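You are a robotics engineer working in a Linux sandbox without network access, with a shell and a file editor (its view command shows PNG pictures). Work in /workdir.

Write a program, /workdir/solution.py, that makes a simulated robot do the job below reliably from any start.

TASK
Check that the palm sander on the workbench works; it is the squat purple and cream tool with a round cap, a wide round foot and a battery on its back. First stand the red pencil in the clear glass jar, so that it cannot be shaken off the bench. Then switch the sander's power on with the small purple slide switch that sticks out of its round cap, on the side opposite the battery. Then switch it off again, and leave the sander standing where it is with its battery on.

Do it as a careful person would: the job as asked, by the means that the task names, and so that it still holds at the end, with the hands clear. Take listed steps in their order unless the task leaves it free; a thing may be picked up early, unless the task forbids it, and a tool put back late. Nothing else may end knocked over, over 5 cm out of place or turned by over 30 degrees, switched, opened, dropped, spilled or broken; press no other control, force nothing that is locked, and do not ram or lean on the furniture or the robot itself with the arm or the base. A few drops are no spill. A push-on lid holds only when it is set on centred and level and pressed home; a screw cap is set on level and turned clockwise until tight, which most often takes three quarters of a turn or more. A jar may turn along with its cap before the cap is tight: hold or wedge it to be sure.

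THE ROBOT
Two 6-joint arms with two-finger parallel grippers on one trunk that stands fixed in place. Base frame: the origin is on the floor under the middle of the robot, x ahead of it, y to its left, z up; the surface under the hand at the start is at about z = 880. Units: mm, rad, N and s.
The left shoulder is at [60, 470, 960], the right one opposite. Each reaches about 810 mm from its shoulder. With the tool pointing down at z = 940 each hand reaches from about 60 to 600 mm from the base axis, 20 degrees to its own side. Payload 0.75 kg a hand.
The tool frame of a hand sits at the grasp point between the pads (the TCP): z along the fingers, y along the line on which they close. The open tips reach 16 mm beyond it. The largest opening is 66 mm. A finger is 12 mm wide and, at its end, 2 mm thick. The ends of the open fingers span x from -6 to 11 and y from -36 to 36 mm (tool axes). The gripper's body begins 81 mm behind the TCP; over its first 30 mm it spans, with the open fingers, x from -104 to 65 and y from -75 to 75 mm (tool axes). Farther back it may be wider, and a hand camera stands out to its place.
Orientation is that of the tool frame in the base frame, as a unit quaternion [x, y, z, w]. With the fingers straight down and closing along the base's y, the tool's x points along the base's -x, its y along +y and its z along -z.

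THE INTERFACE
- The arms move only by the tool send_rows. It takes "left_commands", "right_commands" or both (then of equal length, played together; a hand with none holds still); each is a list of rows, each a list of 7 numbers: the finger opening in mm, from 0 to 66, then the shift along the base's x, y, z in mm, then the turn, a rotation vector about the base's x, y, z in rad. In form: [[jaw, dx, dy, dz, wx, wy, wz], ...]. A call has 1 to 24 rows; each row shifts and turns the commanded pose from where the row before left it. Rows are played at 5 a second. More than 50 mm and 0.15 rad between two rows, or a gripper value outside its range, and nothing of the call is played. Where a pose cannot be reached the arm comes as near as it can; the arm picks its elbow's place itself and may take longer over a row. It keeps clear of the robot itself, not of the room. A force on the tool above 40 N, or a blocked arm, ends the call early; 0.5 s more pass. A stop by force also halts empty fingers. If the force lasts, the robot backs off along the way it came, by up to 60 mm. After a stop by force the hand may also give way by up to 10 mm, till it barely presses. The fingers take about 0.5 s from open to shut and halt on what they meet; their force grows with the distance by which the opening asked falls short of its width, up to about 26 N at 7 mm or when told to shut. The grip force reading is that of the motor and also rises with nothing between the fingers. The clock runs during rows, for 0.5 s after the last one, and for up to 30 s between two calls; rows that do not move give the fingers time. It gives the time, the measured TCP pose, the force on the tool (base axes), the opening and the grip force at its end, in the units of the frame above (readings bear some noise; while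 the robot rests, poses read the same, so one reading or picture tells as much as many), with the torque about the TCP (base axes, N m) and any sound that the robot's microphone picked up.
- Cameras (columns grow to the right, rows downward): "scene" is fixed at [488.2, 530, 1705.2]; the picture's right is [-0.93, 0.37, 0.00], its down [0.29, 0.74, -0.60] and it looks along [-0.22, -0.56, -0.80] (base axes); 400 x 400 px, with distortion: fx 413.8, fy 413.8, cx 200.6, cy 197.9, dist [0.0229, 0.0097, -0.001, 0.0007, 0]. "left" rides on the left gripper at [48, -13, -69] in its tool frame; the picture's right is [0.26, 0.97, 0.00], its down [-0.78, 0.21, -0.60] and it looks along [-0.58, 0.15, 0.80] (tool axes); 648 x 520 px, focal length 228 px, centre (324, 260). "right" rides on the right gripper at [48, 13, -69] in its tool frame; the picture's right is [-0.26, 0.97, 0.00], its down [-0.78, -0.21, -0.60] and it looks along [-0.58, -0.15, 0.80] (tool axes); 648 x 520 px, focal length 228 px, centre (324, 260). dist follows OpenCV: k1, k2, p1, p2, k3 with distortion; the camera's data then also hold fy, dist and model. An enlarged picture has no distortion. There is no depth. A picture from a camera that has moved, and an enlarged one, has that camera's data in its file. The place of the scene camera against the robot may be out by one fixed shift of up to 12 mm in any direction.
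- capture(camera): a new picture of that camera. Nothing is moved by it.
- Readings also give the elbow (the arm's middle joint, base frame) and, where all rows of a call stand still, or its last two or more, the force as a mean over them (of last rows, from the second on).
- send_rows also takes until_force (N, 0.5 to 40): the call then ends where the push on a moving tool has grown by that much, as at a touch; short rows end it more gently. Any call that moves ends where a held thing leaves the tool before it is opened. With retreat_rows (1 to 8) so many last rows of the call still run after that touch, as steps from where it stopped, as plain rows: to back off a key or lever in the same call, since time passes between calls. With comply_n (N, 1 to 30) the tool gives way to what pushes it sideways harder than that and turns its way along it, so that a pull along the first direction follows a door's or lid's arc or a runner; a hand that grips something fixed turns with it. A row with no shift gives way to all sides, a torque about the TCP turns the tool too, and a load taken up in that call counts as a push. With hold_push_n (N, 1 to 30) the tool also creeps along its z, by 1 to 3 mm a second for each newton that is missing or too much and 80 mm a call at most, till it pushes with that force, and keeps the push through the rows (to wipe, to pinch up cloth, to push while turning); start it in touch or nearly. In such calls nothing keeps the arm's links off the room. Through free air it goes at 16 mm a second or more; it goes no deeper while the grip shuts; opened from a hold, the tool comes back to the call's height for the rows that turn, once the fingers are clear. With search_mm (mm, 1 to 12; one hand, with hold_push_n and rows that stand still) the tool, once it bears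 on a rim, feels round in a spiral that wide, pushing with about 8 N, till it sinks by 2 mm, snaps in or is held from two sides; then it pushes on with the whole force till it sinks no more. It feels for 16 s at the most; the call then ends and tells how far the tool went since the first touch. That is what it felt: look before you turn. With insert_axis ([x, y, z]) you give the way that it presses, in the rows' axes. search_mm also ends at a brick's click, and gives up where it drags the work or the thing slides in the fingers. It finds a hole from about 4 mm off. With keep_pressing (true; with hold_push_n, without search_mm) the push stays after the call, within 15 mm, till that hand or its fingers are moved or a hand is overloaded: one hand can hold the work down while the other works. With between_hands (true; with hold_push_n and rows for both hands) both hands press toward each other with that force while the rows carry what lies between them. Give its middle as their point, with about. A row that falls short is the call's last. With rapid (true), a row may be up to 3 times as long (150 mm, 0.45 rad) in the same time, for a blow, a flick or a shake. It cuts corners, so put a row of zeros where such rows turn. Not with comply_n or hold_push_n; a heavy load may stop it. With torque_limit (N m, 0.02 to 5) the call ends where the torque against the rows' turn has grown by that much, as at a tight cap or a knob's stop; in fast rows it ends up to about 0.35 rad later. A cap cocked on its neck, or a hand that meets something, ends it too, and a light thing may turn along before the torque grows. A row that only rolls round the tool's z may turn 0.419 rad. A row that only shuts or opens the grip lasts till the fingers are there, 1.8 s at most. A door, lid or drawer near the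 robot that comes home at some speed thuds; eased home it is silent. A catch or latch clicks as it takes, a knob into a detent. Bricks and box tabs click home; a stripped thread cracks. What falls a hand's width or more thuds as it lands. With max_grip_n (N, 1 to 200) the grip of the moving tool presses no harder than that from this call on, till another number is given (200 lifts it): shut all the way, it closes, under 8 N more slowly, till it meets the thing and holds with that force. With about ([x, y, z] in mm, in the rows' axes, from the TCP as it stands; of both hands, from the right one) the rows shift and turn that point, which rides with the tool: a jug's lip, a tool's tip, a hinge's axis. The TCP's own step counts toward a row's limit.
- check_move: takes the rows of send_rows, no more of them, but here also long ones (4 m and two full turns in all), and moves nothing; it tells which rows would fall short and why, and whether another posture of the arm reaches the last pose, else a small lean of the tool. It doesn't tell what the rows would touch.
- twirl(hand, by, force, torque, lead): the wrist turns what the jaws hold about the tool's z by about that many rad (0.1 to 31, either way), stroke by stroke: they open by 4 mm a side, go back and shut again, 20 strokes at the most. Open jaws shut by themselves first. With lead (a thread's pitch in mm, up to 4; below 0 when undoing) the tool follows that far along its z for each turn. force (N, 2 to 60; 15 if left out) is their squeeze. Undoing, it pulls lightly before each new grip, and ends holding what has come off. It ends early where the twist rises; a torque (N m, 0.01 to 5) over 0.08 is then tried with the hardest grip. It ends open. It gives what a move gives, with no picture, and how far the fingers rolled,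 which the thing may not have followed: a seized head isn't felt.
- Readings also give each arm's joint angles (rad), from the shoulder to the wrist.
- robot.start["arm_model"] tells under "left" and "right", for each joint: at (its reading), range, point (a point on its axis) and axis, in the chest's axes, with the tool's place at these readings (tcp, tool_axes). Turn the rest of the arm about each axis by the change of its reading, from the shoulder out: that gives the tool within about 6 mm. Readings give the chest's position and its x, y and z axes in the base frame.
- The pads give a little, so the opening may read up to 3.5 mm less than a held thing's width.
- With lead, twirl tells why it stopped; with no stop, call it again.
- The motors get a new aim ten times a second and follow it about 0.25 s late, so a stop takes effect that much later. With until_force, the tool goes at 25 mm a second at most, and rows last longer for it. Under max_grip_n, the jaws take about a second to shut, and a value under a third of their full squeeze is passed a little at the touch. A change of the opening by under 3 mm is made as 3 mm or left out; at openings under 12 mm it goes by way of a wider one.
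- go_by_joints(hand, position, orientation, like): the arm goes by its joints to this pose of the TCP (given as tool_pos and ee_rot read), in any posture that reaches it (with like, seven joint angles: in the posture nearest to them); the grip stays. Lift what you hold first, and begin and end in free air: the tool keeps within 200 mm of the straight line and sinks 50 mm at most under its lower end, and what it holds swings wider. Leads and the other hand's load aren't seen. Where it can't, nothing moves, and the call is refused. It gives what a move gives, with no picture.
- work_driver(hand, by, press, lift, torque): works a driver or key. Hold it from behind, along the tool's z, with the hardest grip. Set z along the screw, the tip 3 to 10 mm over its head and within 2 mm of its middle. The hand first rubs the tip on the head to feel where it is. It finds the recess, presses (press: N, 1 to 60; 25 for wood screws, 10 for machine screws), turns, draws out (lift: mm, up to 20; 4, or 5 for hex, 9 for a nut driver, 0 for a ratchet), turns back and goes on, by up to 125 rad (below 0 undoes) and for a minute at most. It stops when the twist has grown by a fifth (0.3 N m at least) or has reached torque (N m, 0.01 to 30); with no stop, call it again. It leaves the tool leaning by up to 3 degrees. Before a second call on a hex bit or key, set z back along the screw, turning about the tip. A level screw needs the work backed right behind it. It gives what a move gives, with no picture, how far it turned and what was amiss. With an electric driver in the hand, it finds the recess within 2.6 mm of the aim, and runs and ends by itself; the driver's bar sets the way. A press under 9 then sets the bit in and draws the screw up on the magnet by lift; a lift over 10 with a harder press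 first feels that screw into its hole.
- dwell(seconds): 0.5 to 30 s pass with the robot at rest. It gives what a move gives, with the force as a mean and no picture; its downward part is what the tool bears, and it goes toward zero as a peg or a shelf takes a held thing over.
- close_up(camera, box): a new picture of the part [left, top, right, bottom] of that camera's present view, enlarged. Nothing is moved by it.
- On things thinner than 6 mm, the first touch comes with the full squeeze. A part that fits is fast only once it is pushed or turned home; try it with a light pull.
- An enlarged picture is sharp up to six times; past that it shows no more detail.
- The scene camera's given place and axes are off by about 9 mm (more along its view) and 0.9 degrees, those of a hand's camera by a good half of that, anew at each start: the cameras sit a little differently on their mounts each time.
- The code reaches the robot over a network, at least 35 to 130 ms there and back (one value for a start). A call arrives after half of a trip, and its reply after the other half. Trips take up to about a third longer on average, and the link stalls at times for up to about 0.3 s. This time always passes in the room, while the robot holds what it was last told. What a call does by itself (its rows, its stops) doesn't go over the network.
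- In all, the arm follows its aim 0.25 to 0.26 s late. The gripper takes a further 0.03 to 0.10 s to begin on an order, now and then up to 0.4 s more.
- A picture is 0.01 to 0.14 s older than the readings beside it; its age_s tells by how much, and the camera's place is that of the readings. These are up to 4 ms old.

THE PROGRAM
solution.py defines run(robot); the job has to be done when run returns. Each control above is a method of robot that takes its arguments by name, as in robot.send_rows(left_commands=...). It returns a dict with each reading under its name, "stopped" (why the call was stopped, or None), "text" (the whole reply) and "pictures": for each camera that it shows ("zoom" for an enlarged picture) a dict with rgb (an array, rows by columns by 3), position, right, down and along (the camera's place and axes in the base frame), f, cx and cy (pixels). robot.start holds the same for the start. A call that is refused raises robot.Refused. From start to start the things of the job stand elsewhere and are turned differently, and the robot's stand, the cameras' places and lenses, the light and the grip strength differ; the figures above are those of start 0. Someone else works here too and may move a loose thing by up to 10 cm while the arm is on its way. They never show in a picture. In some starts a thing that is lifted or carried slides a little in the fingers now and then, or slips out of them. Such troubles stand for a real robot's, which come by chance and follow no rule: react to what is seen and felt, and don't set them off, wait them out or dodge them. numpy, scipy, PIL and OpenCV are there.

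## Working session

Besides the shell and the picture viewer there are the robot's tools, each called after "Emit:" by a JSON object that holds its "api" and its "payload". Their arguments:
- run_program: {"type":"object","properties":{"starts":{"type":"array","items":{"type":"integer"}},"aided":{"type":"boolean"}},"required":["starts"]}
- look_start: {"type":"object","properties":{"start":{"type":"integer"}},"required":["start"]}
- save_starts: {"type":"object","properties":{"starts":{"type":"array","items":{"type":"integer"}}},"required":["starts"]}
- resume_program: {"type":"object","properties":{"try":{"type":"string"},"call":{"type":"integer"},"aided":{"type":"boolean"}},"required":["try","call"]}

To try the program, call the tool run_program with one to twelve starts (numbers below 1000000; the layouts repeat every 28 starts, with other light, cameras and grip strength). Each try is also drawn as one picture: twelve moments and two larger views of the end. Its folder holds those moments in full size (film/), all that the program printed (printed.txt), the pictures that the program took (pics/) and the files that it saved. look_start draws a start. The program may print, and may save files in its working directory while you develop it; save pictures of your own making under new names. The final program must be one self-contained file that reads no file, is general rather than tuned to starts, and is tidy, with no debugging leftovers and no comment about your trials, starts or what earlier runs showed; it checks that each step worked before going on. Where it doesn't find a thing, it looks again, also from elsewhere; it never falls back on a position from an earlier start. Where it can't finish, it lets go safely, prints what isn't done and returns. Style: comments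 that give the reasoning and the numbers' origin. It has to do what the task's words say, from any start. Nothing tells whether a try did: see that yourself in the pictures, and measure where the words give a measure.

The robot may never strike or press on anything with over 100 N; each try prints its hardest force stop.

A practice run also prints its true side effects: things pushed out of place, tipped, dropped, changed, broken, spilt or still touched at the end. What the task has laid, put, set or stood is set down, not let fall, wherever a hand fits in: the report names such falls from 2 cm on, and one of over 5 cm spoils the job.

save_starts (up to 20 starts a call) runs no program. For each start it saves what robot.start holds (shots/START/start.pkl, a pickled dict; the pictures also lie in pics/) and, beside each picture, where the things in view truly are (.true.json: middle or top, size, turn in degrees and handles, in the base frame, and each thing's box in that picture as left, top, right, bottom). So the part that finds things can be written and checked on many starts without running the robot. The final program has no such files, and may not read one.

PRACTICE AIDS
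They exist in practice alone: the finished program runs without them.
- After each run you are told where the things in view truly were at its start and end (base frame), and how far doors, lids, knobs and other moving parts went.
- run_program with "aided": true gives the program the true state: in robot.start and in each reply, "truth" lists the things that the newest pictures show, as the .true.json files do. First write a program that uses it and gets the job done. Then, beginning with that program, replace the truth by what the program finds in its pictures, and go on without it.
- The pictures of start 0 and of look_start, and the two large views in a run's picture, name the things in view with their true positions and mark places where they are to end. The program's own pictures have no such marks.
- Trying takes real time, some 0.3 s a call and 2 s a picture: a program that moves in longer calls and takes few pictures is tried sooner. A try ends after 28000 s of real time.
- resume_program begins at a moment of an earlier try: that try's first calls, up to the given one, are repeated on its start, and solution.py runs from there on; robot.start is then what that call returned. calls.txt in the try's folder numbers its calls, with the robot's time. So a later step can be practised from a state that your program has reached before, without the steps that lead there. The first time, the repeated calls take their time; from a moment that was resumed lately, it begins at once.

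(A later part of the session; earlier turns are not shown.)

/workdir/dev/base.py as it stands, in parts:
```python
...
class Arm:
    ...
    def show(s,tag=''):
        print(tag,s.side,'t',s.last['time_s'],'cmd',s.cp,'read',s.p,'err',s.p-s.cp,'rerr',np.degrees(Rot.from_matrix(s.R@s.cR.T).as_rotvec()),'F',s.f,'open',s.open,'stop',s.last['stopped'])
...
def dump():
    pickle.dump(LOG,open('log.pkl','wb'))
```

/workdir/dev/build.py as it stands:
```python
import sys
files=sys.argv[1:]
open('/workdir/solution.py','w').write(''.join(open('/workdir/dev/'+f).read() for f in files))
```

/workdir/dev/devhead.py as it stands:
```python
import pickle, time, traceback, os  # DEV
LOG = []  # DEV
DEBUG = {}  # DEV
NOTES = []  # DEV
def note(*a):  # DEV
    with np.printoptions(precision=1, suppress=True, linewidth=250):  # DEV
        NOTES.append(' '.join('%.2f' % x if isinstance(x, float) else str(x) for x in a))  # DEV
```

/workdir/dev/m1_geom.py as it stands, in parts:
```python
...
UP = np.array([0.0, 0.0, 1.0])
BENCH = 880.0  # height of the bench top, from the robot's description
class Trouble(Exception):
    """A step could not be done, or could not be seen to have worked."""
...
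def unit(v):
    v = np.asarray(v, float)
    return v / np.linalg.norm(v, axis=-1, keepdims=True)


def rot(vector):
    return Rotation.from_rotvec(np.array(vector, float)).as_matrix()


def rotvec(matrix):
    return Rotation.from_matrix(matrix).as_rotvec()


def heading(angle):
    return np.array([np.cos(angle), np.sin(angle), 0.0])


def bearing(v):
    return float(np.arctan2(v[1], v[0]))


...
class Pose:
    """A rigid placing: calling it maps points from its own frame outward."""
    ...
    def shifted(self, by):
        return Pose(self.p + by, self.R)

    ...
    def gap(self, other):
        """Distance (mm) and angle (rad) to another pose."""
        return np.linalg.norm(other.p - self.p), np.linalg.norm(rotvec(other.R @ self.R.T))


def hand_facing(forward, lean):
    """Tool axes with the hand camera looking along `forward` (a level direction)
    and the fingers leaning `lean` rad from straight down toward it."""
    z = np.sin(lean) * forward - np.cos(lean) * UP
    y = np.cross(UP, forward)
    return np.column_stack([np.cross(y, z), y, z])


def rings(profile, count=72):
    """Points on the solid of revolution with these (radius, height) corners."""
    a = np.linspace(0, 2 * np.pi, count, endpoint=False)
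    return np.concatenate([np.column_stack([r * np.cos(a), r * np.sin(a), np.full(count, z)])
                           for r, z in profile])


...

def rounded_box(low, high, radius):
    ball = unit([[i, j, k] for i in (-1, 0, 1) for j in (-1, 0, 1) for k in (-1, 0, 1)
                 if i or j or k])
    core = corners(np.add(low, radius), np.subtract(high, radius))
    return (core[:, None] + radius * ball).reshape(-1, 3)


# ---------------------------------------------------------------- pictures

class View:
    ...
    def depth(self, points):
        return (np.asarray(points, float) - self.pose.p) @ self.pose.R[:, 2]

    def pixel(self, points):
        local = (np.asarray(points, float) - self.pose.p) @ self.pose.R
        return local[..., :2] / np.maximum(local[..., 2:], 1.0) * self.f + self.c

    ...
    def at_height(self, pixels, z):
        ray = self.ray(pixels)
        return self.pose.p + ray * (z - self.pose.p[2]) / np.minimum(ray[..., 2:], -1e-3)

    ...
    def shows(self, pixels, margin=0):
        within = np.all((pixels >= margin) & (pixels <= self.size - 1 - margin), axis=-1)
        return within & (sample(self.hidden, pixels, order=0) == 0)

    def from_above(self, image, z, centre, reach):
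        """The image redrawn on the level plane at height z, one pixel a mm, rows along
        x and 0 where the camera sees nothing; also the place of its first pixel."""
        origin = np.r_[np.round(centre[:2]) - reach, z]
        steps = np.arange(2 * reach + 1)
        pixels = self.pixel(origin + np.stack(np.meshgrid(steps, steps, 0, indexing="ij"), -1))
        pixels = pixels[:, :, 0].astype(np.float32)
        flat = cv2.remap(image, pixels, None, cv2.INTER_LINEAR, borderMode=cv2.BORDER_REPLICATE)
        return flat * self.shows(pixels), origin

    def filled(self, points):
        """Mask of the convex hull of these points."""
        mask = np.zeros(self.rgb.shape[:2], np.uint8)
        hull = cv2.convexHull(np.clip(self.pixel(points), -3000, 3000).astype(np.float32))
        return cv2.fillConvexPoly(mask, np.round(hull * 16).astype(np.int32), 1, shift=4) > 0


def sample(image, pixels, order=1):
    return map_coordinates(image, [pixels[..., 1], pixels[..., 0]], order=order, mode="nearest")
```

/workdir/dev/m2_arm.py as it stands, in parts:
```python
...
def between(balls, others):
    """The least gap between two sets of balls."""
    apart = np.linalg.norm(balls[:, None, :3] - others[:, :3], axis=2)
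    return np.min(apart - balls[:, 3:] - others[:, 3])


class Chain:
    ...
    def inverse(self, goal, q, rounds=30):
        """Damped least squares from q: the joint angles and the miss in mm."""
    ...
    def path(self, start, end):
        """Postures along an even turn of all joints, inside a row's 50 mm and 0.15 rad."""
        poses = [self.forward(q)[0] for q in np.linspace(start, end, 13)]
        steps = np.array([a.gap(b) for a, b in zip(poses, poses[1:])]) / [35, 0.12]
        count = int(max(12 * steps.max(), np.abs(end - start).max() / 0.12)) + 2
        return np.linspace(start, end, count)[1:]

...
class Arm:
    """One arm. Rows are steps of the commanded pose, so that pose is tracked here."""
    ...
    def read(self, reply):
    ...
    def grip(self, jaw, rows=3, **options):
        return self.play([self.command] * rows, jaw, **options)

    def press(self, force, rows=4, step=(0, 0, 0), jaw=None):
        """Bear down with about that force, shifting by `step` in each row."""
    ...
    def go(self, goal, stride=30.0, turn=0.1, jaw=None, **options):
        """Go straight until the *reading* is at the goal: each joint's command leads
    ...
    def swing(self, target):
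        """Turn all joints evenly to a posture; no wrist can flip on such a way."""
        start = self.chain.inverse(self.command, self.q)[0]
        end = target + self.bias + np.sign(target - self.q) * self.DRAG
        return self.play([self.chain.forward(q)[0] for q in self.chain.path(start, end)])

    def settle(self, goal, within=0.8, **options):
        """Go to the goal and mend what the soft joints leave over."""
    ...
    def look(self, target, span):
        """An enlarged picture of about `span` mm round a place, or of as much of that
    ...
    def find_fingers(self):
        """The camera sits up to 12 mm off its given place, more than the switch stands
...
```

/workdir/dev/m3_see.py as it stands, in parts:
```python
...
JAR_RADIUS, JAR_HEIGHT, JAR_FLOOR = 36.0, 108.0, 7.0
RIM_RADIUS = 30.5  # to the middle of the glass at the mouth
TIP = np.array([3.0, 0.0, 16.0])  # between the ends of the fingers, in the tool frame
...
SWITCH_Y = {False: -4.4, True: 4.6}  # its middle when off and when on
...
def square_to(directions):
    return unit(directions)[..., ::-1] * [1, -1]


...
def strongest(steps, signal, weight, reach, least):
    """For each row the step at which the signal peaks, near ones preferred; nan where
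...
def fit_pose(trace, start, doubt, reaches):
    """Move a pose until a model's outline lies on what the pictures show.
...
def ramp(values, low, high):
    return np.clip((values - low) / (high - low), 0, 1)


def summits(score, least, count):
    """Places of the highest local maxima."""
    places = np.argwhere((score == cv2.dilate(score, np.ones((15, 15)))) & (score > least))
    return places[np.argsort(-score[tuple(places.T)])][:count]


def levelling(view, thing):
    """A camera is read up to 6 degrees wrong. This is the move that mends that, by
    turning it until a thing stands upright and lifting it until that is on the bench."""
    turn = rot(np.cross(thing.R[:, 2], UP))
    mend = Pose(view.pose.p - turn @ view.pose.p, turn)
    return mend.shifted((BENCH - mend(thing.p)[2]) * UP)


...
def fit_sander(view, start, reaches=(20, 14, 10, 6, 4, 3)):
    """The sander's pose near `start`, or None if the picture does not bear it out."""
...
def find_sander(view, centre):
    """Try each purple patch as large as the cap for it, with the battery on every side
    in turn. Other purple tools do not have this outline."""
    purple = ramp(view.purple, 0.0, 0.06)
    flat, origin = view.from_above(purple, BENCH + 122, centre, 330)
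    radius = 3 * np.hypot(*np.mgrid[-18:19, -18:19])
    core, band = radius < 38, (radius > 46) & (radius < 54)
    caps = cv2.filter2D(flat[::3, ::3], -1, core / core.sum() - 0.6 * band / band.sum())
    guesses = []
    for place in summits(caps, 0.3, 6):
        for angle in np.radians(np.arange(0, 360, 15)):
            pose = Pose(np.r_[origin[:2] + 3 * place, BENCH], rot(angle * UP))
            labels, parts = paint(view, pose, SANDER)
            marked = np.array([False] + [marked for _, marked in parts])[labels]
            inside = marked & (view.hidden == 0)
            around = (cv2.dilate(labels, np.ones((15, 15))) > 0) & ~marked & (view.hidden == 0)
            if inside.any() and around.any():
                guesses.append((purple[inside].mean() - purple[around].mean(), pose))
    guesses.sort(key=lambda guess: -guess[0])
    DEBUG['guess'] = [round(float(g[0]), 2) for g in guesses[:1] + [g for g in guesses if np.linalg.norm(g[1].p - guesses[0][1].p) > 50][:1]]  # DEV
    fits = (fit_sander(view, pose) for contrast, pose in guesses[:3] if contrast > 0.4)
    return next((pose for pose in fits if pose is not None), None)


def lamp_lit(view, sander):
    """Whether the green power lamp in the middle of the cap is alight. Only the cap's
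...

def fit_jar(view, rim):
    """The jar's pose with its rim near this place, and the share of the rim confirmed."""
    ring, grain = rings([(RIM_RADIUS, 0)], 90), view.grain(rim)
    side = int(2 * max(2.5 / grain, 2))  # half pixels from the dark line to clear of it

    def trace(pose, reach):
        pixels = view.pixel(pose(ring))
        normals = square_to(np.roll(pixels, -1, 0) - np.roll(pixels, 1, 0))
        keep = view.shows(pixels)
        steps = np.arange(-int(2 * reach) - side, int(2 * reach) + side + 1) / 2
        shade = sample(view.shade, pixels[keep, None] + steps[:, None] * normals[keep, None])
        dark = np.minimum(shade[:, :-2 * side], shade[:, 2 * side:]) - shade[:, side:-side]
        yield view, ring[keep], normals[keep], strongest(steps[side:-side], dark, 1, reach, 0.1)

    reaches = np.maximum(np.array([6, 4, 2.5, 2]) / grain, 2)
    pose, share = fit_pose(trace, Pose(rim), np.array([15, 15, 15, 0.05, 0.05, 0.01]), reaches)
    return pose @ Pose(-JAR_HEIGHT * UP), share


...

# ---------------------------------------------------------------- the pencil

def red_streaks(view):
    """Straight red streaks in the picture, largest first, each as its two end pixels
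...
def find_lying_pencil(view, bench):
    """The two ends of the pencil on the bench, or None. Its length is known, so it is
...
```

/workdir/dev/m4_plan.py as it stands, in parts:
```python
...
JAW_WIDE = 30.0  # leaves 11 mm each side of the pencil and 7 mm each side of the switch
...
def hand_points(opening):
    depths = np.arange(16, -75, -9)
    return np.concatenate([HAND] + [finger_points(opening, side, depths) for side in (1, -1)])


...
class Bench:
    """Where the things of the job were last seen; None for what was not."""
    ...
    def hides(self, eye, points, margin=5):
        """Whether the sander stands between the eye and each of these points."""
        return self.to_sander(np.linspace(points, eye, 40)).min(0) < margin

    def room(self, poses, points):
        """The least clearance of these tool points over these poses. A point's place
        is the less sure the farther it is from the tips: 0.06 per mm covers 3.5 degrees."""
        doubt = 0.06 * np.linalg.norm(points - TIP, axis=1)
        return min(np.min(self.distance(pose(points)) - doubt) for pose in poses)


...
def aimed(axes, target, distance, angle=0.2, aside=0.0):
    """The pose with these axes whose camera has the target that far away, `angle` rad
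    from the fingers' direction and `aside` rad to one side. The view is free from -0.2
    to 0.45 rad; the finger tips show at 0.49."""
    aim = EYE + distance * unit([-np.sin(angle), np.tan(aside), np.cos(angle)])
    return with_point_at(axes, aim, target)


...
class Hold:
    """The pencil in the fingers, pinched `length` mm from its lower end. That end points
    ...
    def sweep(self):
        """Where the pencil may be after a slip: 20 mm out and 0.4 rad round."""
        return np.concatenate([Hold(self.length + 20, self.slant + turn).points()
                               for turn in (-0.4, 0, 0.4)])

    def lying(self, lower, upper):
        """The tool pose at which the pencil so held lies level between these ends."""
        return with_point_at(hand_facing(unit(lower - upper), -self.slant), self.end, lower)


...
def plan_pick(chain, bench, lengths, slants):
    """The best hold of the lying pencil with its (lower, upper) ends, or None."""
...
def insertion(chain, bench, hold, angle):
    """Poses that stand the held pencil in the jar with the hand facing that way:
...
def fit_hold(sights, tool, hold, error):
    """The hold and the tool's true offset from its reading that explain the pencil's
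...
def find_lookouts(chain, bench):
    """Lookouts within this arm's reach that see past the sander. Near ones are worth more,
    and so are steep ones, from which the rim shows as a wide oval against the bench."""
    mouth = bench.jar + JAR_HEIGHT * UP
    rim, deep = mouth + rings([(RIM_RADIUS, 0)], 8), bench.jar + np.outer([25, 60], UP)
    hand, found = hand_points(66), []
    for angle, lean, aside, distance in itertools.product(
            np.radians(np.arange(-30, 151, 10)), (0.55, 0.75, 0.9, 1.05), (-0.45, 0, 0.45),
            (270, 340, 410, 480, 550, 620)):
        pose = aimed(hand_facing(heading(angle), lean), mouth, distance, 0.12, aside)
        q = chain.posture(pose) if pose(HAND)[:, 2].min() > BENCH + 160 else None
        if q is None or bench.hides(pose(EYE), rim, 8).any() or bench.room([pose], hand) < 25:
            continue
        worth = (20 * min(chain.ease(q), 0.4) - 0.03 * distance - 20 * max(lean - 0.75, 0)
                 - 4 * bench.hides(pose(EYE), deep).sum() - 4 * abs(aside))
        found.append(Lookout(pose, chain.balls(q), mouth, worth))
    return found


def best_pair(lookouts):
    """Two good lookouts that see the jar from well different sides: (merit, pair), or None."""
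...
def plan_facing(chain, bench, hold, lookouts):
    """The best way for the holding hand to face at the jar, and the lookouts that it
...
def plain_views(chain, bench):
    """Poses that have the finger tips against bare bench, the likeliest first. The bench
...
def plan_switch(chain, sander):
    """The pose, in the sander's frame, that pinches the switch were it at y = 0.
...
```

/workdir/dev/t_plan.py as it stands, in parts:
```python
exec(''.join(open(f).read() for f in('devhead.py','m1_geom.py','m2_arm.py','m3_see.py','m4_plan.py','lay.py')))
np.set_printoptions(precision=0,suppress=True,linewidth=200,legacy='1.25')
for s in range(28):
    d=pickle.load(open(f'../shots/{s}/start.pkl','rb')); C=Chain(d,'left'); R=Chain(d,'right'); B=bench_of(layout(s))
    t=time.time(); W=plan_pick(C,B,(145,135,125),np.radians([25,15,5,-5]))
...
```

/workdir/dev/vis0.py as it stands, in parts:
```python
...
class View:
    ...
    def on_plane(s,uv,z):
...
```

```bash
cd /workdir/dev; python3 - <<'E'
s=open('m1_geom.py').read()
i=s.index("    def from_above"); j=s.index("    def filled")
s=s[:i]+'''    def on_plane(self, image, plane, reach):
        """The image redrawn on a pose's xy plane from -reach to reach, one pixel a mm,
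        rows along x; 0 where the camera sees nothing."""
        steps = np.arange(-reach, reach + 1)
        points = plane(np.stack(np.meshgrid(steps, steps, 0, indexing="ij"), -1)[:, :, 0])
        pixels = self.pixel(points).astype(np.float32)
        return cv2.remap(image, pixels, None, cv2.INTER_LINEAR) * self.shows(pixels)

'''+s[j:]
s=s.replace('''def hand_facing(''','''def turn_about(point, vector):
    return Pose(point - rot(vector) @ point, rot(vector))


def hand_facing(''')
i=s.index("def rounded_box"); j=s.index("# ---------------------------------------------------------------- pictures")
s=s[:i]+s[j:]
open('m1_geom.py','w').write(s)

s=open('m3_see.py').read()
s=s.replace('''    turn = rot(np.cross(thing.R[:, 2], UP))
    mend = Pose(view.pose.p - turn @ view.pose.p, turn)
''','''    mend = turn_about(view.pose.p, np.cross(thing.R[:, 2], UP))
''')
s=s.replace('''    flat, origin = view.from_above(purple, BENCH + 122, centre, 330)
''','''    flat = view.on_plane(purple, Pose(centre + 122 * UP), 330)
''')
s=s.replace("pose = Pose(np.r_[origin[:2] + 3 * place, BENCH], rot(angle * UP))","pose = Pose(centre + np.r_[3 * place - 330, 0], rot(angle * UP))")
i=s.index("def fit_jar"); j=s.index("# ---------------------------------------------------------------- the pencil")
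s=s[:i]+'''def fit_rim(view, start, contrast):
    """The pose of the jar's rim near `start`, and the share of it that shows as a line
    darker than its sides by at least `contrast` (as a logarithm)."""
    ring, grain = rings([(RIM_RADIUS, 0)], 90), view.grain(start.p)
    side = int(2 * max(2.5 / grain, 2))  # half pixels from the line to clear of it

    def trace(pose, reach):
        pixels = view.pixel(pose(ring))
        normals = square_to(np.roll(pixels, -1, 0) - np.roll(pixels, 1, 0))
        keep = view.shows(pixels)
        steps = np.arange(-int(2 * reach) - side, int(2 * reach) + side + 1) / 2
        shade = sample(view.shade, pixels[keep, None] + steps[:, None] * normals[keep, None])
        dark = np.minimum(shade[:, :-2 * side], shade[:, 2 * side:]) - shade[:, side:-side]
        yield view, ring[keep], normals[keep], strongest(steps[side:-side], dark, 1, reach, contrast)

    reaches = np.maximum(np.array([5, 3.5, 2.5, 2]) / grain, 2)
    return fit_pose(trace, start, np.array([15, 15, 15, 0.04, 0.04, 0.01]), reaches)


def find_jar(view, centre, reach, contrast, nods=(0,)):
    """The pose of the middle of the jar's underside, or None. Of clear glass only the
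    rim shows well, as a thin dark ring; a ring stain on the bench is far paler.
    In a slanting view its size hangs on the camera's tilt, so several `nods` are tried."""
    mouth = centre + JAR_HEIGHT * UP
    width = 2 * int(max(3 / view.grain(mouth), 2)) + 1
    lines = ramp(cv2.morphologyEx(view.shade, cv2.MORPH_BLACKHAT, np.ones((width, width))), 0.08, 0.4)
    off = np.abs(np.hypot(*np.mgrid[-44:45, -44:45]) - RIM_RADIUS)
    ring, beside = off < 2, (off > 7) & (off < 12)
    level_axis = heading(bearing(mouth - view.pose.p) + np.pi / 2)
    guesses = []
    for nod in nods:
        plane = turn_about(view.pose.p, nod * level_axis) @ Pose(mouth)
        flat = cv2.dilate(view.on_plane(lines, plane, reach + 45), np.ones((3, 3)))
        score = cv2.filter2D(flat, -1, ring / ring.sum() - beside / beside.sum())
        guesses += [(score[tuple(place)], plane @ Pose(np.r_[place - reach - 45, 0]))
                    for place in summits(score, 0.1, 4)]
    fits = []
    DEBUG['jar'] = []  # DEV
    for _, start in sorted(guesses, key=lambda guess: -guess[0])[:6]:
        rim, share = fit_rim(view, start, contrast)
        DEBUG['jar'].append((round(float(_), 2), round(float(share), 2), round(start.gap(rim)[0])))  # DEV
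        if share > 0.6 and start.gap(rim)[0] < 0.12 * view.depth(start.p):
            fits.append((share, rim @ Pose(-JAR_HEIGHT * UP)))
    return max(fits, key=lambda fit: fit[0])[1] if fits else None


'''+s[j:]
open('m3_see.py','w').write(s)

s=open('m4_plan.py').read()
s=s.replace("(270, 340, 410, 480, 550, 620)","(320, 380, 440, 500, 560, 620)").replace("mouth, distance, 0.12, aside)","mouth, distance, 0.08, aside)")
open('m4_plan.py','w').write(s)
E
cat > m5_job.py <<'E'


# ---------------------------------------------------------------- the job

# Bench points at which the left hand's camera is aimed in turn while something is still
# missing. They cover that arm's reach, from its middle outward.
SEARCH = [(400, 160), (440, 300), (320, 220), (430, 0), (320, 60), (520, 150), (330, 380), (420, -130)]
NO_LOAD = np.zeros((0, 3))


class Job:
    """The left hand moves the pencil while the right one watches; the right one then
    works the switch. The readings put a hand up to 16 mm and 6 degrees from where it
    is, so every last approach is steered by what a camera sees."""

    def __init__(self, robot):
        self.robot = robot
        self.left, self.right = Arm(robot, "left"), Arm(robot, "right")
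        self.bench = Bench()
        self.hold = None          # how the left hand holds the pencil, while it does
        self.error = np.zeros(3)  # where that hand truly is, less its reading
        self.lookouts = []
        self.calibrated = set()
        self.power = None         # what the lamp last showed

    # ------------------------------------------------------------ moving through free air

    def route(self, arm, goal, points):
        """How far to rise first and the posture to swing to then, above the goal or at
        it, so as to pass the things, the other arm and low clutter (under 90 mm)."""
        chain, other = arm.chain, self.right if arm is self.left else self.left
        balls = other.chain.balls(other.q)
        for rise, drop in sorted(itertools.product((0, 40, 90, 150), repeat=2), key=sum):
            start, miss = chain.inverse(arm.pose.shifted(rise * UP), arm.q)
            end = chain.posture(goal.shifted(drop * UP))
            if miss > 1 or end is None:
                continue
            postures = [start, *chain.path(start, end)]
            poses = [chain.forward(q)[0] for q in postures]
            if (min(pose(points)[:, 2].min() for pose in poses) > BENCH + 90
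                    and min(between(chain.balls(q), balls) for q in postures) > 15
                    and self.bench.room(poses, points) > 15):
                return rise, end
        return None

    def travel(self, arm, goal, jaw=None):
        load = self.hold.sweep() if arm is self.left and self.hold else NO_LOAD
        points = np.concatenate([hand_points(max(arm.opening, jaw or 0)), load])
        way = self.route(arm, goal, points)
        if way is None and goal is not arm.rest:
            self.travel(arm, arm.rest)
            way = self.route(arm, goal, points)
        if way is None:
            raise Trouble("the %s hand finds no free way" % arm.side)
        rise, posture = way
        note('travel', arm.side, goal.p, 'rise', rise)  # DEV
        risen = not rise or arm.go(arm.pose.shifted(rise * UP))
        arm.jaw = arm.jaw if jaw is None else jaw
        if not (risen and arm.swing(posture) and arm.settle(goal, within=4)):
            raise Trouble("the %s hand was stopped on its way" % arm.side)

    def calibrate(self, arm):
        for pose in plain_views(arm.chain, self.bench)[:4]:
            if arm not in self.calibrated:
                self.travel(arm, pose, 50)
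                if arm.find_fingers():
                    self.calibrated.add(arm)
        if arm not in self.calibrated:
            raise Trouble("the %s camera does not see its fingers well" % arm.side)

    # ------------------------------------------------------------ finding the things

    def survey(self):
        """Find sander, jar and pencil, looking from above and then from the other side."""
        arm, found = self.left, Bench()
        for forward, lean in ((np.pi, -0.42), (0, -0.1)):
            mend = Pose()  # holds for as long as the hand keeps its attitude
            for x, y in SEARCH:
                target = np.array([x, y, BENCH])
                poses = (aimed(hand_facing(heading(forward), lean), target, far) for far in (420, 380))
                pose = next((p for p in poses if arm.chain.posture(p) is not None), None)
                if pose is None:
                    continue
                self.travel(arm, pose, 66)
                DEBUG['tag'] = 'survey'  # DEV
                view = arm.look(target, 960)
                sander = find_sander(view, target)
                if sander is not None:
                    mend = levelling(view, sander)
                    found.sander = found.sander or mend @ sander
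                    mend = mend.shifted(found.sander.p - mend(sander.p))
                view.pose = mend @ view.pose
                if found.jar is None:
                    jar = find_jar(view, target, 300, 0.22)
                    if jar is not None:
                        rim = view.pixel(jar(JAR_HEIGHT * UP))
                        found.jar = view.at_height(rim, BENCH + JAR_HEIGHT) - JAR_HEIGHT * UP
                if found.pencil is None:
                    found.pencil = find_lying_pencil(view, found)
                note('survey', found.sander and found.sander.p, found.jar, None if found.pencil is None else found.pencil.mean(0), DEBUG); DEBUG.clear()  # DEV
                missing = [name for name in ("sander", "jar", "pencil") if getattr(found, name) is None]
                if not missing:
                    self.bench = found
                    return
        raise Trouble("not found: " + ", ".join(missing))

    # ------------------------------------------------------------ picking the pencil up

    def pencil_again(self, ends, slack):
        """The pencil's ends as the hand's camera sees them now. A difference of more
        than `slack` is not the arm's error: someone has moved it."""
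        DEBUG['tag'] = 'hover'  # DEV
        seen = find_lying_pencil(self.left.look(ends.mean(0), 340), self.bench)
        if seen is not None and (seen[1] - seen[0]) @ (ends[1] - ends[0]) < 0:
            seen = seen[::-1]
        note('   pencil', None if seen is None else (seen - ends).ravel(), DEBUG); DEBUG.clear()  # DEV
        if seen is None or np.linalg.norm(seen - ends, axis=1).max() > slack:
            raise Trouble("the pencil is no longer where it lay")
        return seen

    def pick_up(self, hold, ends):
        """Pinch the pencil and lift it. Returns where it lay, as this arm reads it."""
        arm = self.left
        self.travel(arm, hold.lying(*ends).shifted(150 * UP), JAW_WIDE)
        for height, slack in ((70, 55), (22, 30), (22, 25), (22, 25)):
            ends = self.pencil_again(ends, slack)
            pose = hold.lying(*ends)
            if arm.pose.gap(pose.shifted(22 * UP))[0] < 6:
                break
            arm.settle(pose.shifted(height * UP), within=2, stride=20)
        # The tips must be right on the bench to get below the pencil's middle.
        arm.go(pose.shifted(8 * UP), stride=8)
        arm.press(3, 6)
        note('pressed', arm.pose.p - pose.p)  # DEV
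        ends = self.pencil_again(ends, 25)
        aside = arm.pose.inverse()(hold.lying(*ends)(Hold.PINCH))[1]
        note('   aside', aside)  # DEV
        if abs(aside) > 9:
            raise Trouble("the pencil is not between the fingers")
        arm.grip(15, rows=2)
        arm.press(3, 3)  # a slightly tilted hand had only one of its spread tips down
        arm.grip(0, rows=2, max_grip_n=200)
        arm.go(arm.pose.shifted(40 * UP), stride=10)
        self.hold = hold
        self.check_hold()
        return ends

    def check_hold(self):
        if not 3 < self.left.opening < 10:  # the pads give, so the 8 mm pencil reads about 6
            self.hold = None
            raise Trouble("the pencil is not in the fingers")

    def lay_down(self, ends):
        arm = self.left
        pose = Hold(self.hold.length, np.clip(self.hold.slant, -0.1, 0.45)).lying(*ends)
        self.travel(arm, pose.shifted(150 * UP))
        arm.go(pose.shifted(14 * UP), stride=20)
        arm.press(2, 8)
        arm.grip(JAW_WIDE)
        self.hold = None

    # ------------------------------------------------------------ standing it in the jar

    def sight(self, place, painted):
        """The pencil's streak from one lookout, in a view that is lined up on the jar's
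        rim, for fit_hold; None if either does not show. `painted` is where the lower end
        of the paint and a point above it are expected."""
        bench, mouth = self.bench, self.bench.jar + JAR_HEIGHT * UP
        if self.right.pose.gap(place.pose)[0] > 15:
            self.travel(self.right, place.pose, 66)
        DEBUG['tag'] = 'watch'  # DEV
        view = self.right.look(mouth + 25 * UP, 440)
        jar = find_jar(view, bench.jar, 150, 0.12, np.arange(-0.12, 0.13, 0.03))
        note('   jar', DEBUG); DEBUG.clear()  # DEV
        if jar is None:
            return None
        mend = levelling(view, jar)
        moved = mend(jar.p) - bench.jar
        note('   moved', moved, np.degrees(rotvec(mend.R)))  # DEV
        if np.linalg.norm(moved) > 60:
            bench.jar = bench.jar + moved
            raise JarMoved("the jar does not stay in its place")
        view.pose = (mend @ view.pose).shifted(-moved)
        low, high = view.pixel(painted)
        for pixels, width in red_streaks(view):
            if 4 < width * view.grain(mouth) < 16 and abs(unit(pixels[1] - pixels[0]) @ unit(high - low)) > 0.6:
                pixels = pixels[np.argsort(pixels @ (high - low))]
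                beyond = pixels[:1] + 5 * unit(pixels[0] - pixels[1])
                return view, pixels, view.shows(beyond)[0] and not bench.hides(view.pose.p, painted[0], 12)
        return None

    def watch(self, tool, hold):
        """Look from two sides. Returns the hold and the hand's error that are seen."""
        painted, sights, blind = tool(hold.points([20, 100])) + self.error, {}, 0
        while True:
            merit, pair = best_pair(self.lookouts) or (None, None)
            if pair is None or blind > 4:
                raise Trouble("the pencil is not seen at the jar")
            due = [place for place in pair if place not in sights]
            if not due:
                hold, error, miss = fit_hold([sights[place] for place in pair], tool, hold, self.error)
                note('   fit len', hold.length, 'slant', np.degrees(hold.slant), 'swerve', np.degrees(hold.swerve), 'error', error, 'miss', miss, 'end', tool(hold.end) + error - self.bench.jar, [sights[p][2] for p in pair])  # DEV
                return hold, error, miss
            place = min(due, key=lambda place: self.right.pose.gap(place.pose)[0])
            sights[place] = self.sight(place, painted)
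            if sights[place] is None:  # nor will it show from right beside that place
                self.lookouts = [other for other in self.lookouts if other.pose.gap(place.pose)[0] > 50]
                blind += 1

    def lower_into_jar(self):
        """Bring the pencil's end down to the jar's floor in three stages, each checked.
        Returns the pose to draw back to."""
        arm, bench = self.left, self.bench
        plan = plan_facing(arm.chain, bench, self.hold, find_lookouts(self.right.chain, bench))
        if plan is None:
            raise Trouble("there is no room to bring the pencil to the jar")
        (angle, self.lookouts), stage = plan, 0
        self.travel(arm, insertion(arm.chain, bench, self.hold, angle)[1][0].shifted(-self.error))
        for _ in range(12):
            self.check_hold()
            self.hold, self.error, miss = self.watch(arm.pose, self.hold)
            self.check_hold()
            end, way = arm.pose(self.hold.end) + self.error - bench.jar, arm.pose.R @ self.hold.way
            note('stage', stage, end, way)  # DEV
            if miss > 6:  # it slipped between the two pictures
                continue
            if stage == 2 and within_jar(end, way) and end[2] < JAR_FLOOR + 18:
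                return arm.pose.shifted(-60 * heading(angle) + 40 * UP)
            if stage > 0 and not within_jar(end, way):
                arm.go(arm.pose.shifted((JAR_HEIGHT + 45 - end[2]) * UP), stride=15)
                stage = 0
                continue
            plan = insertion(arm.chain, bench, self.hold, angle)
            if plan is None:
                raise Trouble("the pencil has slipped too far in the fingers")
            poses = [pose.shifted(-self.error) for pose in plan[1]]
            if stage == 0:
                far = arm.pose.gap(poses[0])
                arm.settle(poses[0], within=2, stride=15)
                if far[0] > 30 or far[1] > 0.2:  # the error may change over so long a move
                    continue
            stage = min(stage + 1, 2)
            arm.go(poses[stage], stride=12)
            if stage == 2:
                arm.press(2, 7)
        raise Trouble("the pencil does not go into the jar")

    def release_in_jar(self, away):
        arm, tool, hold = self.left, self.left.pose, self.hold
        arm.grip(40)
        self.hold = None
        arm.go(away, stride=15)
        arm.go(away.shifted(60 * UP))
        self.bench.jar_filled = True
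        self.travel(arm, arm.rest)
        hold, error, miss = self.watch(tool, hold)
        if miss > 10 or not within_jar(tool(hold.end) + error - self.bench.jar, tool.R @ hold.way, 8):
            raise Trouble("the pencil did not stay in the jar")

    def stand_pencil(self):
        self.travel(self.right, self.right.rest)
        self.survey()
        self.calibrate(self.left)
        plan = plan_pick(self.left.chain, self.bench, (145, 135, 125), np.radians([25, 15, 5, -5]))
        if plan is None:
            raise Trouble("there is no room to take the pencil")
        note('pick', plan[0].length, np.degrees(plan[0].slant))  # DEV
        lay = self.pick_up(*plan)
        try:
            away = attempt(self.lower_into_jar, 3, JarMoved)
        except Trouble:
            if self.hold and self.left.opening > 3:
                self.travel(self.right, self.right.rest)
                self.lay_down(lay)
            self.hold = None
            raise
        self.release_in_jar(away)

    # ------------------------------------------------------------ the switch

    def sander_again(self, reaches=(20, 14, 10, 6, 4, 3)):
        """Find the sander in the right hand's picture, and read its lamp."""
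        sander = self.bench.sander
        DEBUG['tag'] = 'sander'  # DEV
        view = self.right.look(sander([15, 0, 100]), 210)
        seen = fit_sander(view, sander, reaches) or find_sander(view, np.r_[sander.p[:2], BENCH])
        note('   sander', seen and (seen.p, np.degrees(rotvec(seen.R)), 'tip', seen.inverse()(self.right.pose(TIP))), DEBUG); DEBUG.clear()  # DEV
        if seen is None:
            raise Trouble("the sander is not seen from the hand")
        self.bench.sander = seen
        return view

    def find_switch(self):
        """Look at the sander from some way off, where it may have been moved meanwhile."""
        arm, sander = self.right, self.bench.sander
        toward = bearing(-sander.R[:, 0])
        for turn, lean in itertools.product((0, -0.5, 0.5), (0.25, 0.6)):
            pose = aimed(hand_facing(heading(toward + turn), lean), sander([0, 0, 70]), 330, 0.15)
            if arm.chain.posture(pose) is not None:
                self.travel(arm, pose, 66)
                DEBUG['tag'] = 'sander far'  # DEV
                view = arm.look(sander([0, 0, 70]), 480)
                seen = find_sander(view, np.r_[sander.p[:2], BENCH])
                note('   sander', seen and (seen.p, np.degrees(rotvec(seen.R))), DEBUG); DEBUG.clear()  # DEV
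                if seen is not None:
                    self.bench.sander = levelling(view, seen) @ seen
                    return
        raise Trouble("the sander is not found again")

    def read_lamp(self):
        self.power = lamp_lit(self.sander_again(), self.bench.sander)
        note('lamp', self.power, DEBUG); DEBUG.clear()  # DEV
        return self.power

    def slide_switch(self, on, pinch):
        """Pinch the switch and push it over; the hand ends where it began, drawn back."""
        arm, bench = self.right, self.bench
        pinch = pinch.shifted([0, SWITCH_Y[not on], 0])
        try:
            for by in ([7, 0, 22], [2.5, 0, 7], [0, 0, 0], [0, 0, 0], [0, 0, 0]):
                before = bench.sander
                arm.settle(before @ pinch.shifted(by), within=1.2, stride=10, jaw=JAW_WIDE)
                self.sander_again()
                if before.gap(bench.sander)[0] > 25:
                    raise Trouble("the sander has been moved")
                off = (bench.sander.inverse() @ arm.pose)(TIP) - pinch(TIP)
                if np.all(np.abs(off) < [1.2, 2.5, 2.5]):
                    break
            arm.grip(0, rows=2, max_grip_n=20)
            note('pinch', arm.opening)  # DEV
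            if not 12 < arm.opening < 18:
                raise Trouble("the switch is not in the fingers")
            # Bearing down adds to the friction that keeps the sander from turning.
            arm.press(6, 4)
            step = bench.sander.R[:, 1] * [1, 1, 0] * (3 if on else -3)
            start = arm.pose
            for _ in range(9):
                arm.press(6, 1, step)
                gone = start.gap(arm.pose)[0]
                note('   slide', gone, [l for l in arm.reply['text'].split('\n') if l.startswith('heard')], [t.get('now') for t in arm.reply.get('truth', []) if t['name'] == 'sander switch'])  # DEV
                if "click" in arm.reply["text"] or gone > 14:
                    break
        finally:
            arm.grip(JAW_WIDE)
            arm.settle(bench.sander @ pinch.shifted([15, 0, 25]), within=4, stride=10)
            arm.settle(bench.sander @ pinch.shifted([30, 0, 65]), within=4, jaw=66)

    def set_power(self, on):
        arm = self.right
        self.calibrate(arm)
        if np.linalg.norm(arm.pose.p - self.bench.sander([75, 0, 180])) > 40 or self.power is None:
            self.find_switch()
            pinch = plan_switch(arm.chain, self.bench.sander)
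            self.travel(arm, self.bench.sander @ pinch.shifted([30, 0, 65]), 66)
        if self.read_lamp() != on:
            self.slide_switch(on, plan_switch(arm.chain, self.bench.sander))
            if self.read_lamp() != on:
                raise Trouble("the lamp does not follow the switch")

    def withdraw(self):
        for arm in (self.left, self.right):
            try:
                self.travel(arm, arm.rest)
            except Trouble as trouble:
                print("Not withdrawn:", trouble)


class JarMoved(Trouble):
    """The jar stands elsewhere than the plan has it."""


def within_jar(end, way, slack=0):
    """Whether a pencil with its lower end there (from the jar's underside) and pointing
    down that way is inside the wall and passes through the mouth."""
    crossing = end + way * (JAR_HEIGHT - end[2]) / way[2]
    return (end[2] < JAR_HEIGHT - 5 and np.hypot(*end[:2]) < JAR_RADIUS - 3 + slack
            and np.hypot(*crossing[:2]) < RIM_RADIUS + slack)


def attempt(step, times, kind=Trouble):
    """Do a step; after trouble of this kind begin it anew, that many times in all."""
    for left in reversed(range(times)):
        try:
            return step()
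        except kind as trouble:
            note('TROUBLE', trouble)  # DEV
            if not left:
                raise


def run(robot):
    job = Job(robot)
    steps = [("stand the pencil in the jar", job.stand_pencil),
             ("switch the sander on", lambda: job.set_power(True)),
             ("switch the sander off", lambda: job.set_power(False))]
    try:  # DEV
      for number, (_, step) in enumerate(steps):
        try:
            attempt(step, 6)
        except (Trouble, robot.Refused) as trouble:
            print("Not done: %s (%s)." % ("; ".join(name for name, _ in steps[number:]), trouble))
            break
      job.withdraw()
    except Exception:  # DEV
        print(traceback.format_exc()[-900:])  # DEV
    print('t', job.right.reply['time_s'], [n for n in NOTES if n.startswith(('TROUBLE', 'STOPPED'))][:8])  # DEV
    open('notes.txt', 'w').write('\n'.join(NOTES)); pickle.dump(LOG, open('log.pkl', 'wb'))  # DEV
E
cat > mk.sh <<'E'
cd /workdir/dev; python3 build.py devhead.py m1_geom.py m2_arm.py m3_see.py m4_plan.py m5_job.py; python3 -m pyflakes ../solution.py 2>&1 | head; python3 -c "
import sys; sys.path.insert(0,'/workdir'); import solution"
E
sh mk.sh
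```

```text
python3.13: No module named pyflakes
```

Emit:
{"api": "run_program", "payload": {"starts": [108,109], "aided": true}}

```text
start 108: the program ran to its end; ended at 163 s after 94 calls; force stops 0; side effects: none; picture: runs/011_start108/film.png
truly, at the start (base frame, mm): pencil middle [336.0, 247.0, 884.0], turned -124.0 degrees; glass brush jar middle [458.0, 86.0, 934.0], turned 59.0 degrees; sander switch middle [445.0, -125.0, 1002.0], slid to 0.0 (shut 0.0, open 9.0); four amp hour battery middle [450.0, -5.0, 972.0], turned -90.0 degrees; palm sander middle [452.0, -80.0, 951.0], turned -90.0 degrees; medium sanding disc middle [450.0, -80.0, 881.0], turned -90.0 degrees; third cleat screw middle [592.0, 134.0, 909.0], slid to 8.0 (shut 0.0, open 8.0); purple driver bit middle [605.0, -184.0, 909.0], turned to -0.0 degrees (shut 0.0, open 360.0); pine cleat middle [592.0, 160.0, 894.0], turned -90.0 degrees
truly, at the end (base frame, mm): pencil middle [336.0, 247.0, 884.0], turned -124.0 degrees; glass brush jar middle [458.0, 86.0, 934.0], turned 59.0 degrees; sander switch middle [445.0, -125.0, 1002.0], slid to 0.0 (shut 0.0, open 9.0); sanding block middle [610.0, -507.0, 895.0], turned -6.0 degrees
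truly, parts that move: sander switch slides from 0 (shut) to 9 (open) mm: 0 at the start, 0 to 0 on the way, 0 at the end; third cleat screw slides from 0 (shut) to 8 (open) mm: 8 at the start, 8 to 8 on the way, 8 at the end; purple driver bit turns from 0 (shut) to 360 (open) degrees: -0 at the start, -0 to -0 on the way, -0 at the end; fourth cleat screw slides from 0 (shut) to 8 (open) mm: 8 at the start, 8 to 8 on the way, 8 at the end; left workbench drawer slides from 0 (shut) to 380 (open) mm: 0 at the start, 0 to 0 on the way, 0 at the end; router switch slides from 0 (shut) to 9 (open) mm: -0 at the start, -0 to -0 on the way, -0 at the end; chamfer bit turns from 0 (shut) to 360 (open) degrees: -0 at the start, -0 to -0 on the way, -0 at the end
Not done: stand the pencil in the jar; switch the sander on; switch the sander off (the pencil is no longer where it lay).
t 162.7 ['TROUBLE the pencil is no longer where it lay', 'TROUBLE the pencil is no longer where it lay', 'TROUBLE the pencil is no longer where it lay', 'TROUBLE the pencil is no longer where it lay', 'TROUBLE the pencil is no longer where it lay', 'TROUBLE the pencil is no longer where it lay']

start 109: the program ran to its end; ended at 194 s after 113 calls; force stops 0; side effects: none; picture: runs/011_start109/film.png
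truly, at the start (base frame, mm): pencil middle [332.0, 132.0, 884.0], turned 76.0 degrees; glass brush jar middle [424.0, 173.0, 934.0], turned 117.0 degrees; sander switch middle [396.0, -125.0, 1002.0], slid to 0.0 (shut 0.0, open 9.0); four amp hour battery middle [400.0, -5.0, 972.0], turned -90.0 degrees; palm sander middle [402.0, -80.0, 951.0], turned -90.0 degrees; medium sanding disc middle [400.0, -80.0, 881.0], turned -90.0 degrees; purple driver bit middle [555.0, -184.0, 909.0], turned to -0.0 degrees (shut 0.0, open 360.0); pine cleat middle [542.0, 160.0, 894.0], turned -90.0 degrees; purple driver trigger middle [611.0, -136.0, 911.0], slid to -0.0 (shut 0.0, open 8.0); purple driver direction switch middle [632.0, -149.0, 907.0], slid to -4.0 (shut -4.0, open 4.0); pencilled plywood panel middle [580.0, -350.0, 889.0], turned -92.0 degrees; impact driver middle [636.0, -126.0, 915.0], turned -90.0 degrees
truly, at the end (base frame, mm): pencil middle [332.0, 132.0, 884.0], turned 76.0 degrees; glass brush jar middle [424.0, 173.0, 934.0], turned 117.0 degrees; sander switch middle [396.0, -125.0, 1002.0], slid to 0.0 (shut 0.0, open 9.0); sanding block middle [560.0, -507.0, 895.0], turned -6.0 degrees; pencilled plywood panel middle [580.0, -350.0, 889.0], turned -92.0 degrees; coarse sanding disc middle [580.0, 365.0, 881.0], turned -95.0 degrees; palm sander middle [402.0, -80.0, 951.0], turned -90.0 degrees
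truly, parts that move: sander switch slides from 0 (shut) to 9 (open) mm: 0 at the start, 0 to 0 on the way, 0 at the end; purple driver bit turns from 0 (shut) to 360 (open) degrees: -0 at the start, -0 to -0 on the way, -0 at the end; purple driver trigger slides from 0 (shut) to 8 (open) mm: -0 at the start, -0 to -0 on the way, -0 at the end; purple driver direction switch slides from -4 (shut) to 4 (open) mm: -4 at the start, -4 to -4 on the way, -4 at the end; third cleat screw slides from 0 (shut) to 8 (open) mm: 8 at the start, 8 to 8 on the way, 8 at the end; second cleat screw slides from 0 (shut) to 8 (open) mm: 8 at the start, 8 to 8 on the way, 8 at the end; fourth cleat screw slides from 0 (shut) to 8 (open) mm: 8 at the start, 8 to 8 on the way, 8 at the end; left workbench drawer slides from 0 (shut) to 380 (open) mm: 0 at the start, 0 to 0 on the way, 0 at the end
Not done: stand the pencil in the jar; switch the sander on; switch the sander off (the pencil is no longer where it lay).
t 193.6 ['TROUBLE the pencil is no longer where it lay', 'TROUBLE the pencil is no longer where it lay', 'TROUBLE the pencil is no longer where it lay', 'TROUBLE the pencil is no longer where it lay', 'TROUBLE the pencil is no longer where it lay', 'TROUBLE the pencil is no longer where it lay']
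```

```bash
cd /workdir/runs; head -40 011_start108/notes.txt | cut -c1-220
```

```text
travel right [ 280.  -422.9 1180. ] rise 0
      settle right [-0.9 -3.8  4.4] 0.88
      settle right [ 0.2  1.1 -0.5] 0.36
travel left [ 292.7  160.  1207.3] rise 0
      settle left [ 0.1 -2.4 -2.7] 2.65
      settle left [-0.2  0.9 -0. ] 0.55
  look 0 survey left t 13.50 [ 292.5  160.9 1207.3] open 65.90
survey [462.6 -76.6 880. ] [465.7  90.4 880. ] [336.4 245.1 884. ] {'guess': [0.7, 0.33], 'share': np.float64(0.72), 'jar': [(0.8, 0.83, 7), (0.3, 0.28, 54), (0.26, 0.18, 3), (0.21, 0.1, 4)], 'pencil': (135, array([ True
travel left [ 367.7  460.  1022.8] rise 0
      settle left [-6.3  1.7 -1.6] 1.99
      settle left [ 0.2  0.8 -0.5] 0.28
  look 1 calib left t 23.80 [ 368.3  460.9 1023.1] open 49.90
  look 2 calib left t 25.30 [ 368.5  460.8 1023.3] open 25.00
  fingers (np.float64(1.0), array([-2.8,  0. ,  3.2]), array([ 0. , -0.1, -0.6]))
pick 135 25.00
travel left [ 459.3  438.  1043.6] rise 0
      settle left [ 0.9 -2.1 -4.6] 1.27
      settle left [ 0.6  0.4 -2.3] 0.40
  look 3 hover left t 30.00 [ 459.9  438.4 1041.3] open 30.00
   pencil None {'fingers': (np.float64(1.0), array([-2.8,  0. ,  3.2]), array([ 0. , -0.1, -0.6]))}
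TROUBLE the pencil is no longer where it lay
travel right [ 280.  -422.9 1180. ] rise 0
      settle right [ 0.4  0.3 -0.3] 0.41
travel left [ 292.7  160.  1207.3] rise 0
      settle left [-3.3 -1.9  2.1] 2.09
      settle left [-0.1  0.  -1.8] 0.30
  look 4 survey left t 42.50 [ 292.6  160.  1205.5] open 65.90
survey [461.2 -79.  880. ] [465.8  88.1 880. ] [338.3 243.7 884. ] {'guess': [0.73, 0.33], 'share': np.float64(0.69), 'jar': [(0.82, 0.86, 6), (0.29, 0.26, 53), (0.24, 0.13, 3), (0.23, 0.16, 6)], 'pencil': (134, array([ 
pick 135 25.00
travel left [ 462.8  435.6 1043.6] rise 0
      settle left [-3.9  1.3 -0.6] 2.56
      settle left [-0.3  0.4  1. ] 0.43
  look 5 hover left t 53.50 [ 462.5  436.  1044.6] open 30.00
   pencil [-15.8   1.9   0.  -22.4   6.4   0. ] {'pencil': (46, array([False,  True]))}
      settle left [-0.6 -1.4  1.1] 0.23
  look 6 hover left t 55.30 [451.9 432.3 964.7] open 30.00
   pencil None {}
TROUBLE the pencil is no longer where it lay
travel right [ 280.  -422.9 1180. ] rise 0
      settle right [ 0.1 -0.5 -1. ] 0.11
```

```bash
cd /workdir/dev; sed -i 's/hand_facing(unit(lower - upper), -self.slant)/hand_facing(unit(upper - lower), -self.slant)/' m4_plan.py; sed -i 's/; python3 -m pyflakes[^;]*;/;/' mk.sh; echo "import numpy as _np; _np.set_printoptions(legacy='1.25')  # DEV" >> devhead.py; sh mk.sh; python3 t_plan.py | cut -c1-150
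```

```text
0 jar [456. 293.] rel [  6. 323.] len 135 sl 25 az -90 w 46 170 170 [(212, 380, 23), (268, 320, 23)] 0.0 0.3 0.5
1 jar [447. 262.] rel [ -3. 342.] len 135 sl 25 az -90 w 46 217 217 [(212, 320, 23), (270, 320, 25)] 0.0 0.4 0.5
2 jar [383.  84.] rel [-17. 164.] len 135 sl 25 az -105 w 46 156 156 [(182, 320, 23), (230, 320, 42)] 0.1 1.0 0.3
3 jar [422. 123.] rel [ 22. 253.] len 135 sl 25 az -105 w 46 396 396 [(200, 320, 34), (260, 320, 42)] 0.0 0.8 0.5
4 jar [428. 107.] rel [-22. 187.] len 145 sl 25 az -105 w 46 262 262 [(197, 320, 37), (250, 320, 42)] 0.1 0.7 0.4
5 jar [442. 133.] rel [ -8. 163.] len 135 sl 25 az -105 w 46 80 80 [(220, 320, 42), (190, 320, 30)] 0.1 0.6 0.3
6 jar [288. 155.] rel [-112.  185.] len 135 sl 25 az -120 w 46 428 428 [(220, 320, 42), (280, 320, 42)] 0.0 1.0 0.9
7 jar [440. 288.] rel [ 40. 318.] len 135 sl 25 az -90 w 46 188 188 [(220, 320, 25), (278, 380, 23)] 0.1 0.3 0.6
8 jar [456. 141.] rel [  6. 271.] len 135 sl 25 az -105 w 46 362 362 [(263, 320, 37), (207, 320, 37)] 0.1 0.6 0.5
9 jar [413. 158.] rel [ 13. 238.] len 135 sl 25 az -105 w 46 362 362 [(273, 320, 37), (217, 320, 37)] 0.0 0.7 0.6
10 jar [349. 117.] rel [-101.  147.] len 135 sl 25 az -120 w 46 443 443 [(210, 320, 42), (270, 320, 42)] 0.1 0.9 0.6
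11 jar [513. 271.] rel [-37. 301.] len 125 sl 15 az -90 w 46 158 158 [(212, 320, 23), (268, 380, 23)] 0.0 0.3 0.3
12 jar [395.  90.] rel [ -5. 170.] len 135 sl 25 az -105 w 46 153 153 [(190, 320, 30), (241, 320, 47)] 0.0 0.8 0.3
13 jar [431. 154.] rel [-19. 284.] len 135 sl 5 az -105 w 46 359 359 [(263, 320, 37), (207, 320, 37)] 0.0 0.6 0.5
14 jar [382. 155.] rel [-18. 235.] len 135 sl 25 az -105 w 46 364 364 [(220, 320, 42), (280, 320, 34)] 0.0 0.7 0.6
15 jar [400. 141.] rel [  0. 221.] len 135 sl 25 az -105 w 46 325 325 [(207, 320, 37), (273, 320, 37)] 0.0 0.7 0.5
16 jar [457. 117.] rel [-43. 197.] len 135 sl 25 az -105 w 46 321 321 [(200, 320, 34), (260, 320, 42)] 0.0 0.7 0.4
17 jar [383. 101.] rel [-17. 181.] len 135 sl 25 az -120 w 46 237 237 [(197, 320, 37), (250, 320, 42)] 0.0 0.9 0.4
18 jar [421. 163.] rel [-29. 293.] len 145 sl 25 az -105 w 46 358 358 [(210, 320, 34), (270, 320, 34)] 0.1 0.7 0.6
19 jar [481. 363.] rel [ 31. 293.] len 145 sl 5 az -75 w 46 86 86 [(222, 440, 23), (260, 440, 25)] 0.0 0.2 0.5
20 jar [389. 267.] rel [-11. 297.] len 135 sl 25 az -90 w 46 245 245 [(270, 320, 30), (212, 320, 23)] 0.0 0.5 0.8
21 jar [455. 350.] rel [  5. 280.] len 135 sl 25 az -75 w 46 112 112 [(222, 380, 23), (260, 380, 25)] 0.0 0.3 0.6
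22 jar [499.  91.] rel [ 49. 171.] len 135 sl 25 az -90 w 46 95 95 [(182, 320, 23), (230, 320, 42)] 0.1 0.6 0.2
23 jar [388. 242.] rel [-12. 322.] len 135 sl 5 az -90 w 46 289 289 [(220, 380, 34), (280, 320, 25)] 0.0 0.6 0.8
24 jar [458.  86.] rel [  8. 166.] len 135 sl 25 az -90 w 46 109 109 [(182, 320, 23), (231, 320, 47)] 0.1 0.7 0.2
25 jar [424. 173.] rel [ 24. 253.] len 135 sl -5 az -90 w 43 350 350 [(210, 320, 34), (270, 320, 34)] 0.0 0.6 0.6
26 jar [363. 195.] rel [-37. 225.] len 135 sl 25 az -105 w 46 323 323 [(273, 320, 37), (217, 320, 37)] 0.0 0.7 0.8
27 jar [483. 173.] rel [ 33. 253.] len 135 sl 25 az -90 w 46 304 304 [(210, 320, 34), (270, 320, 30)] 0.1 0.6 0.4
605.762027589739 199.80573064854767
```

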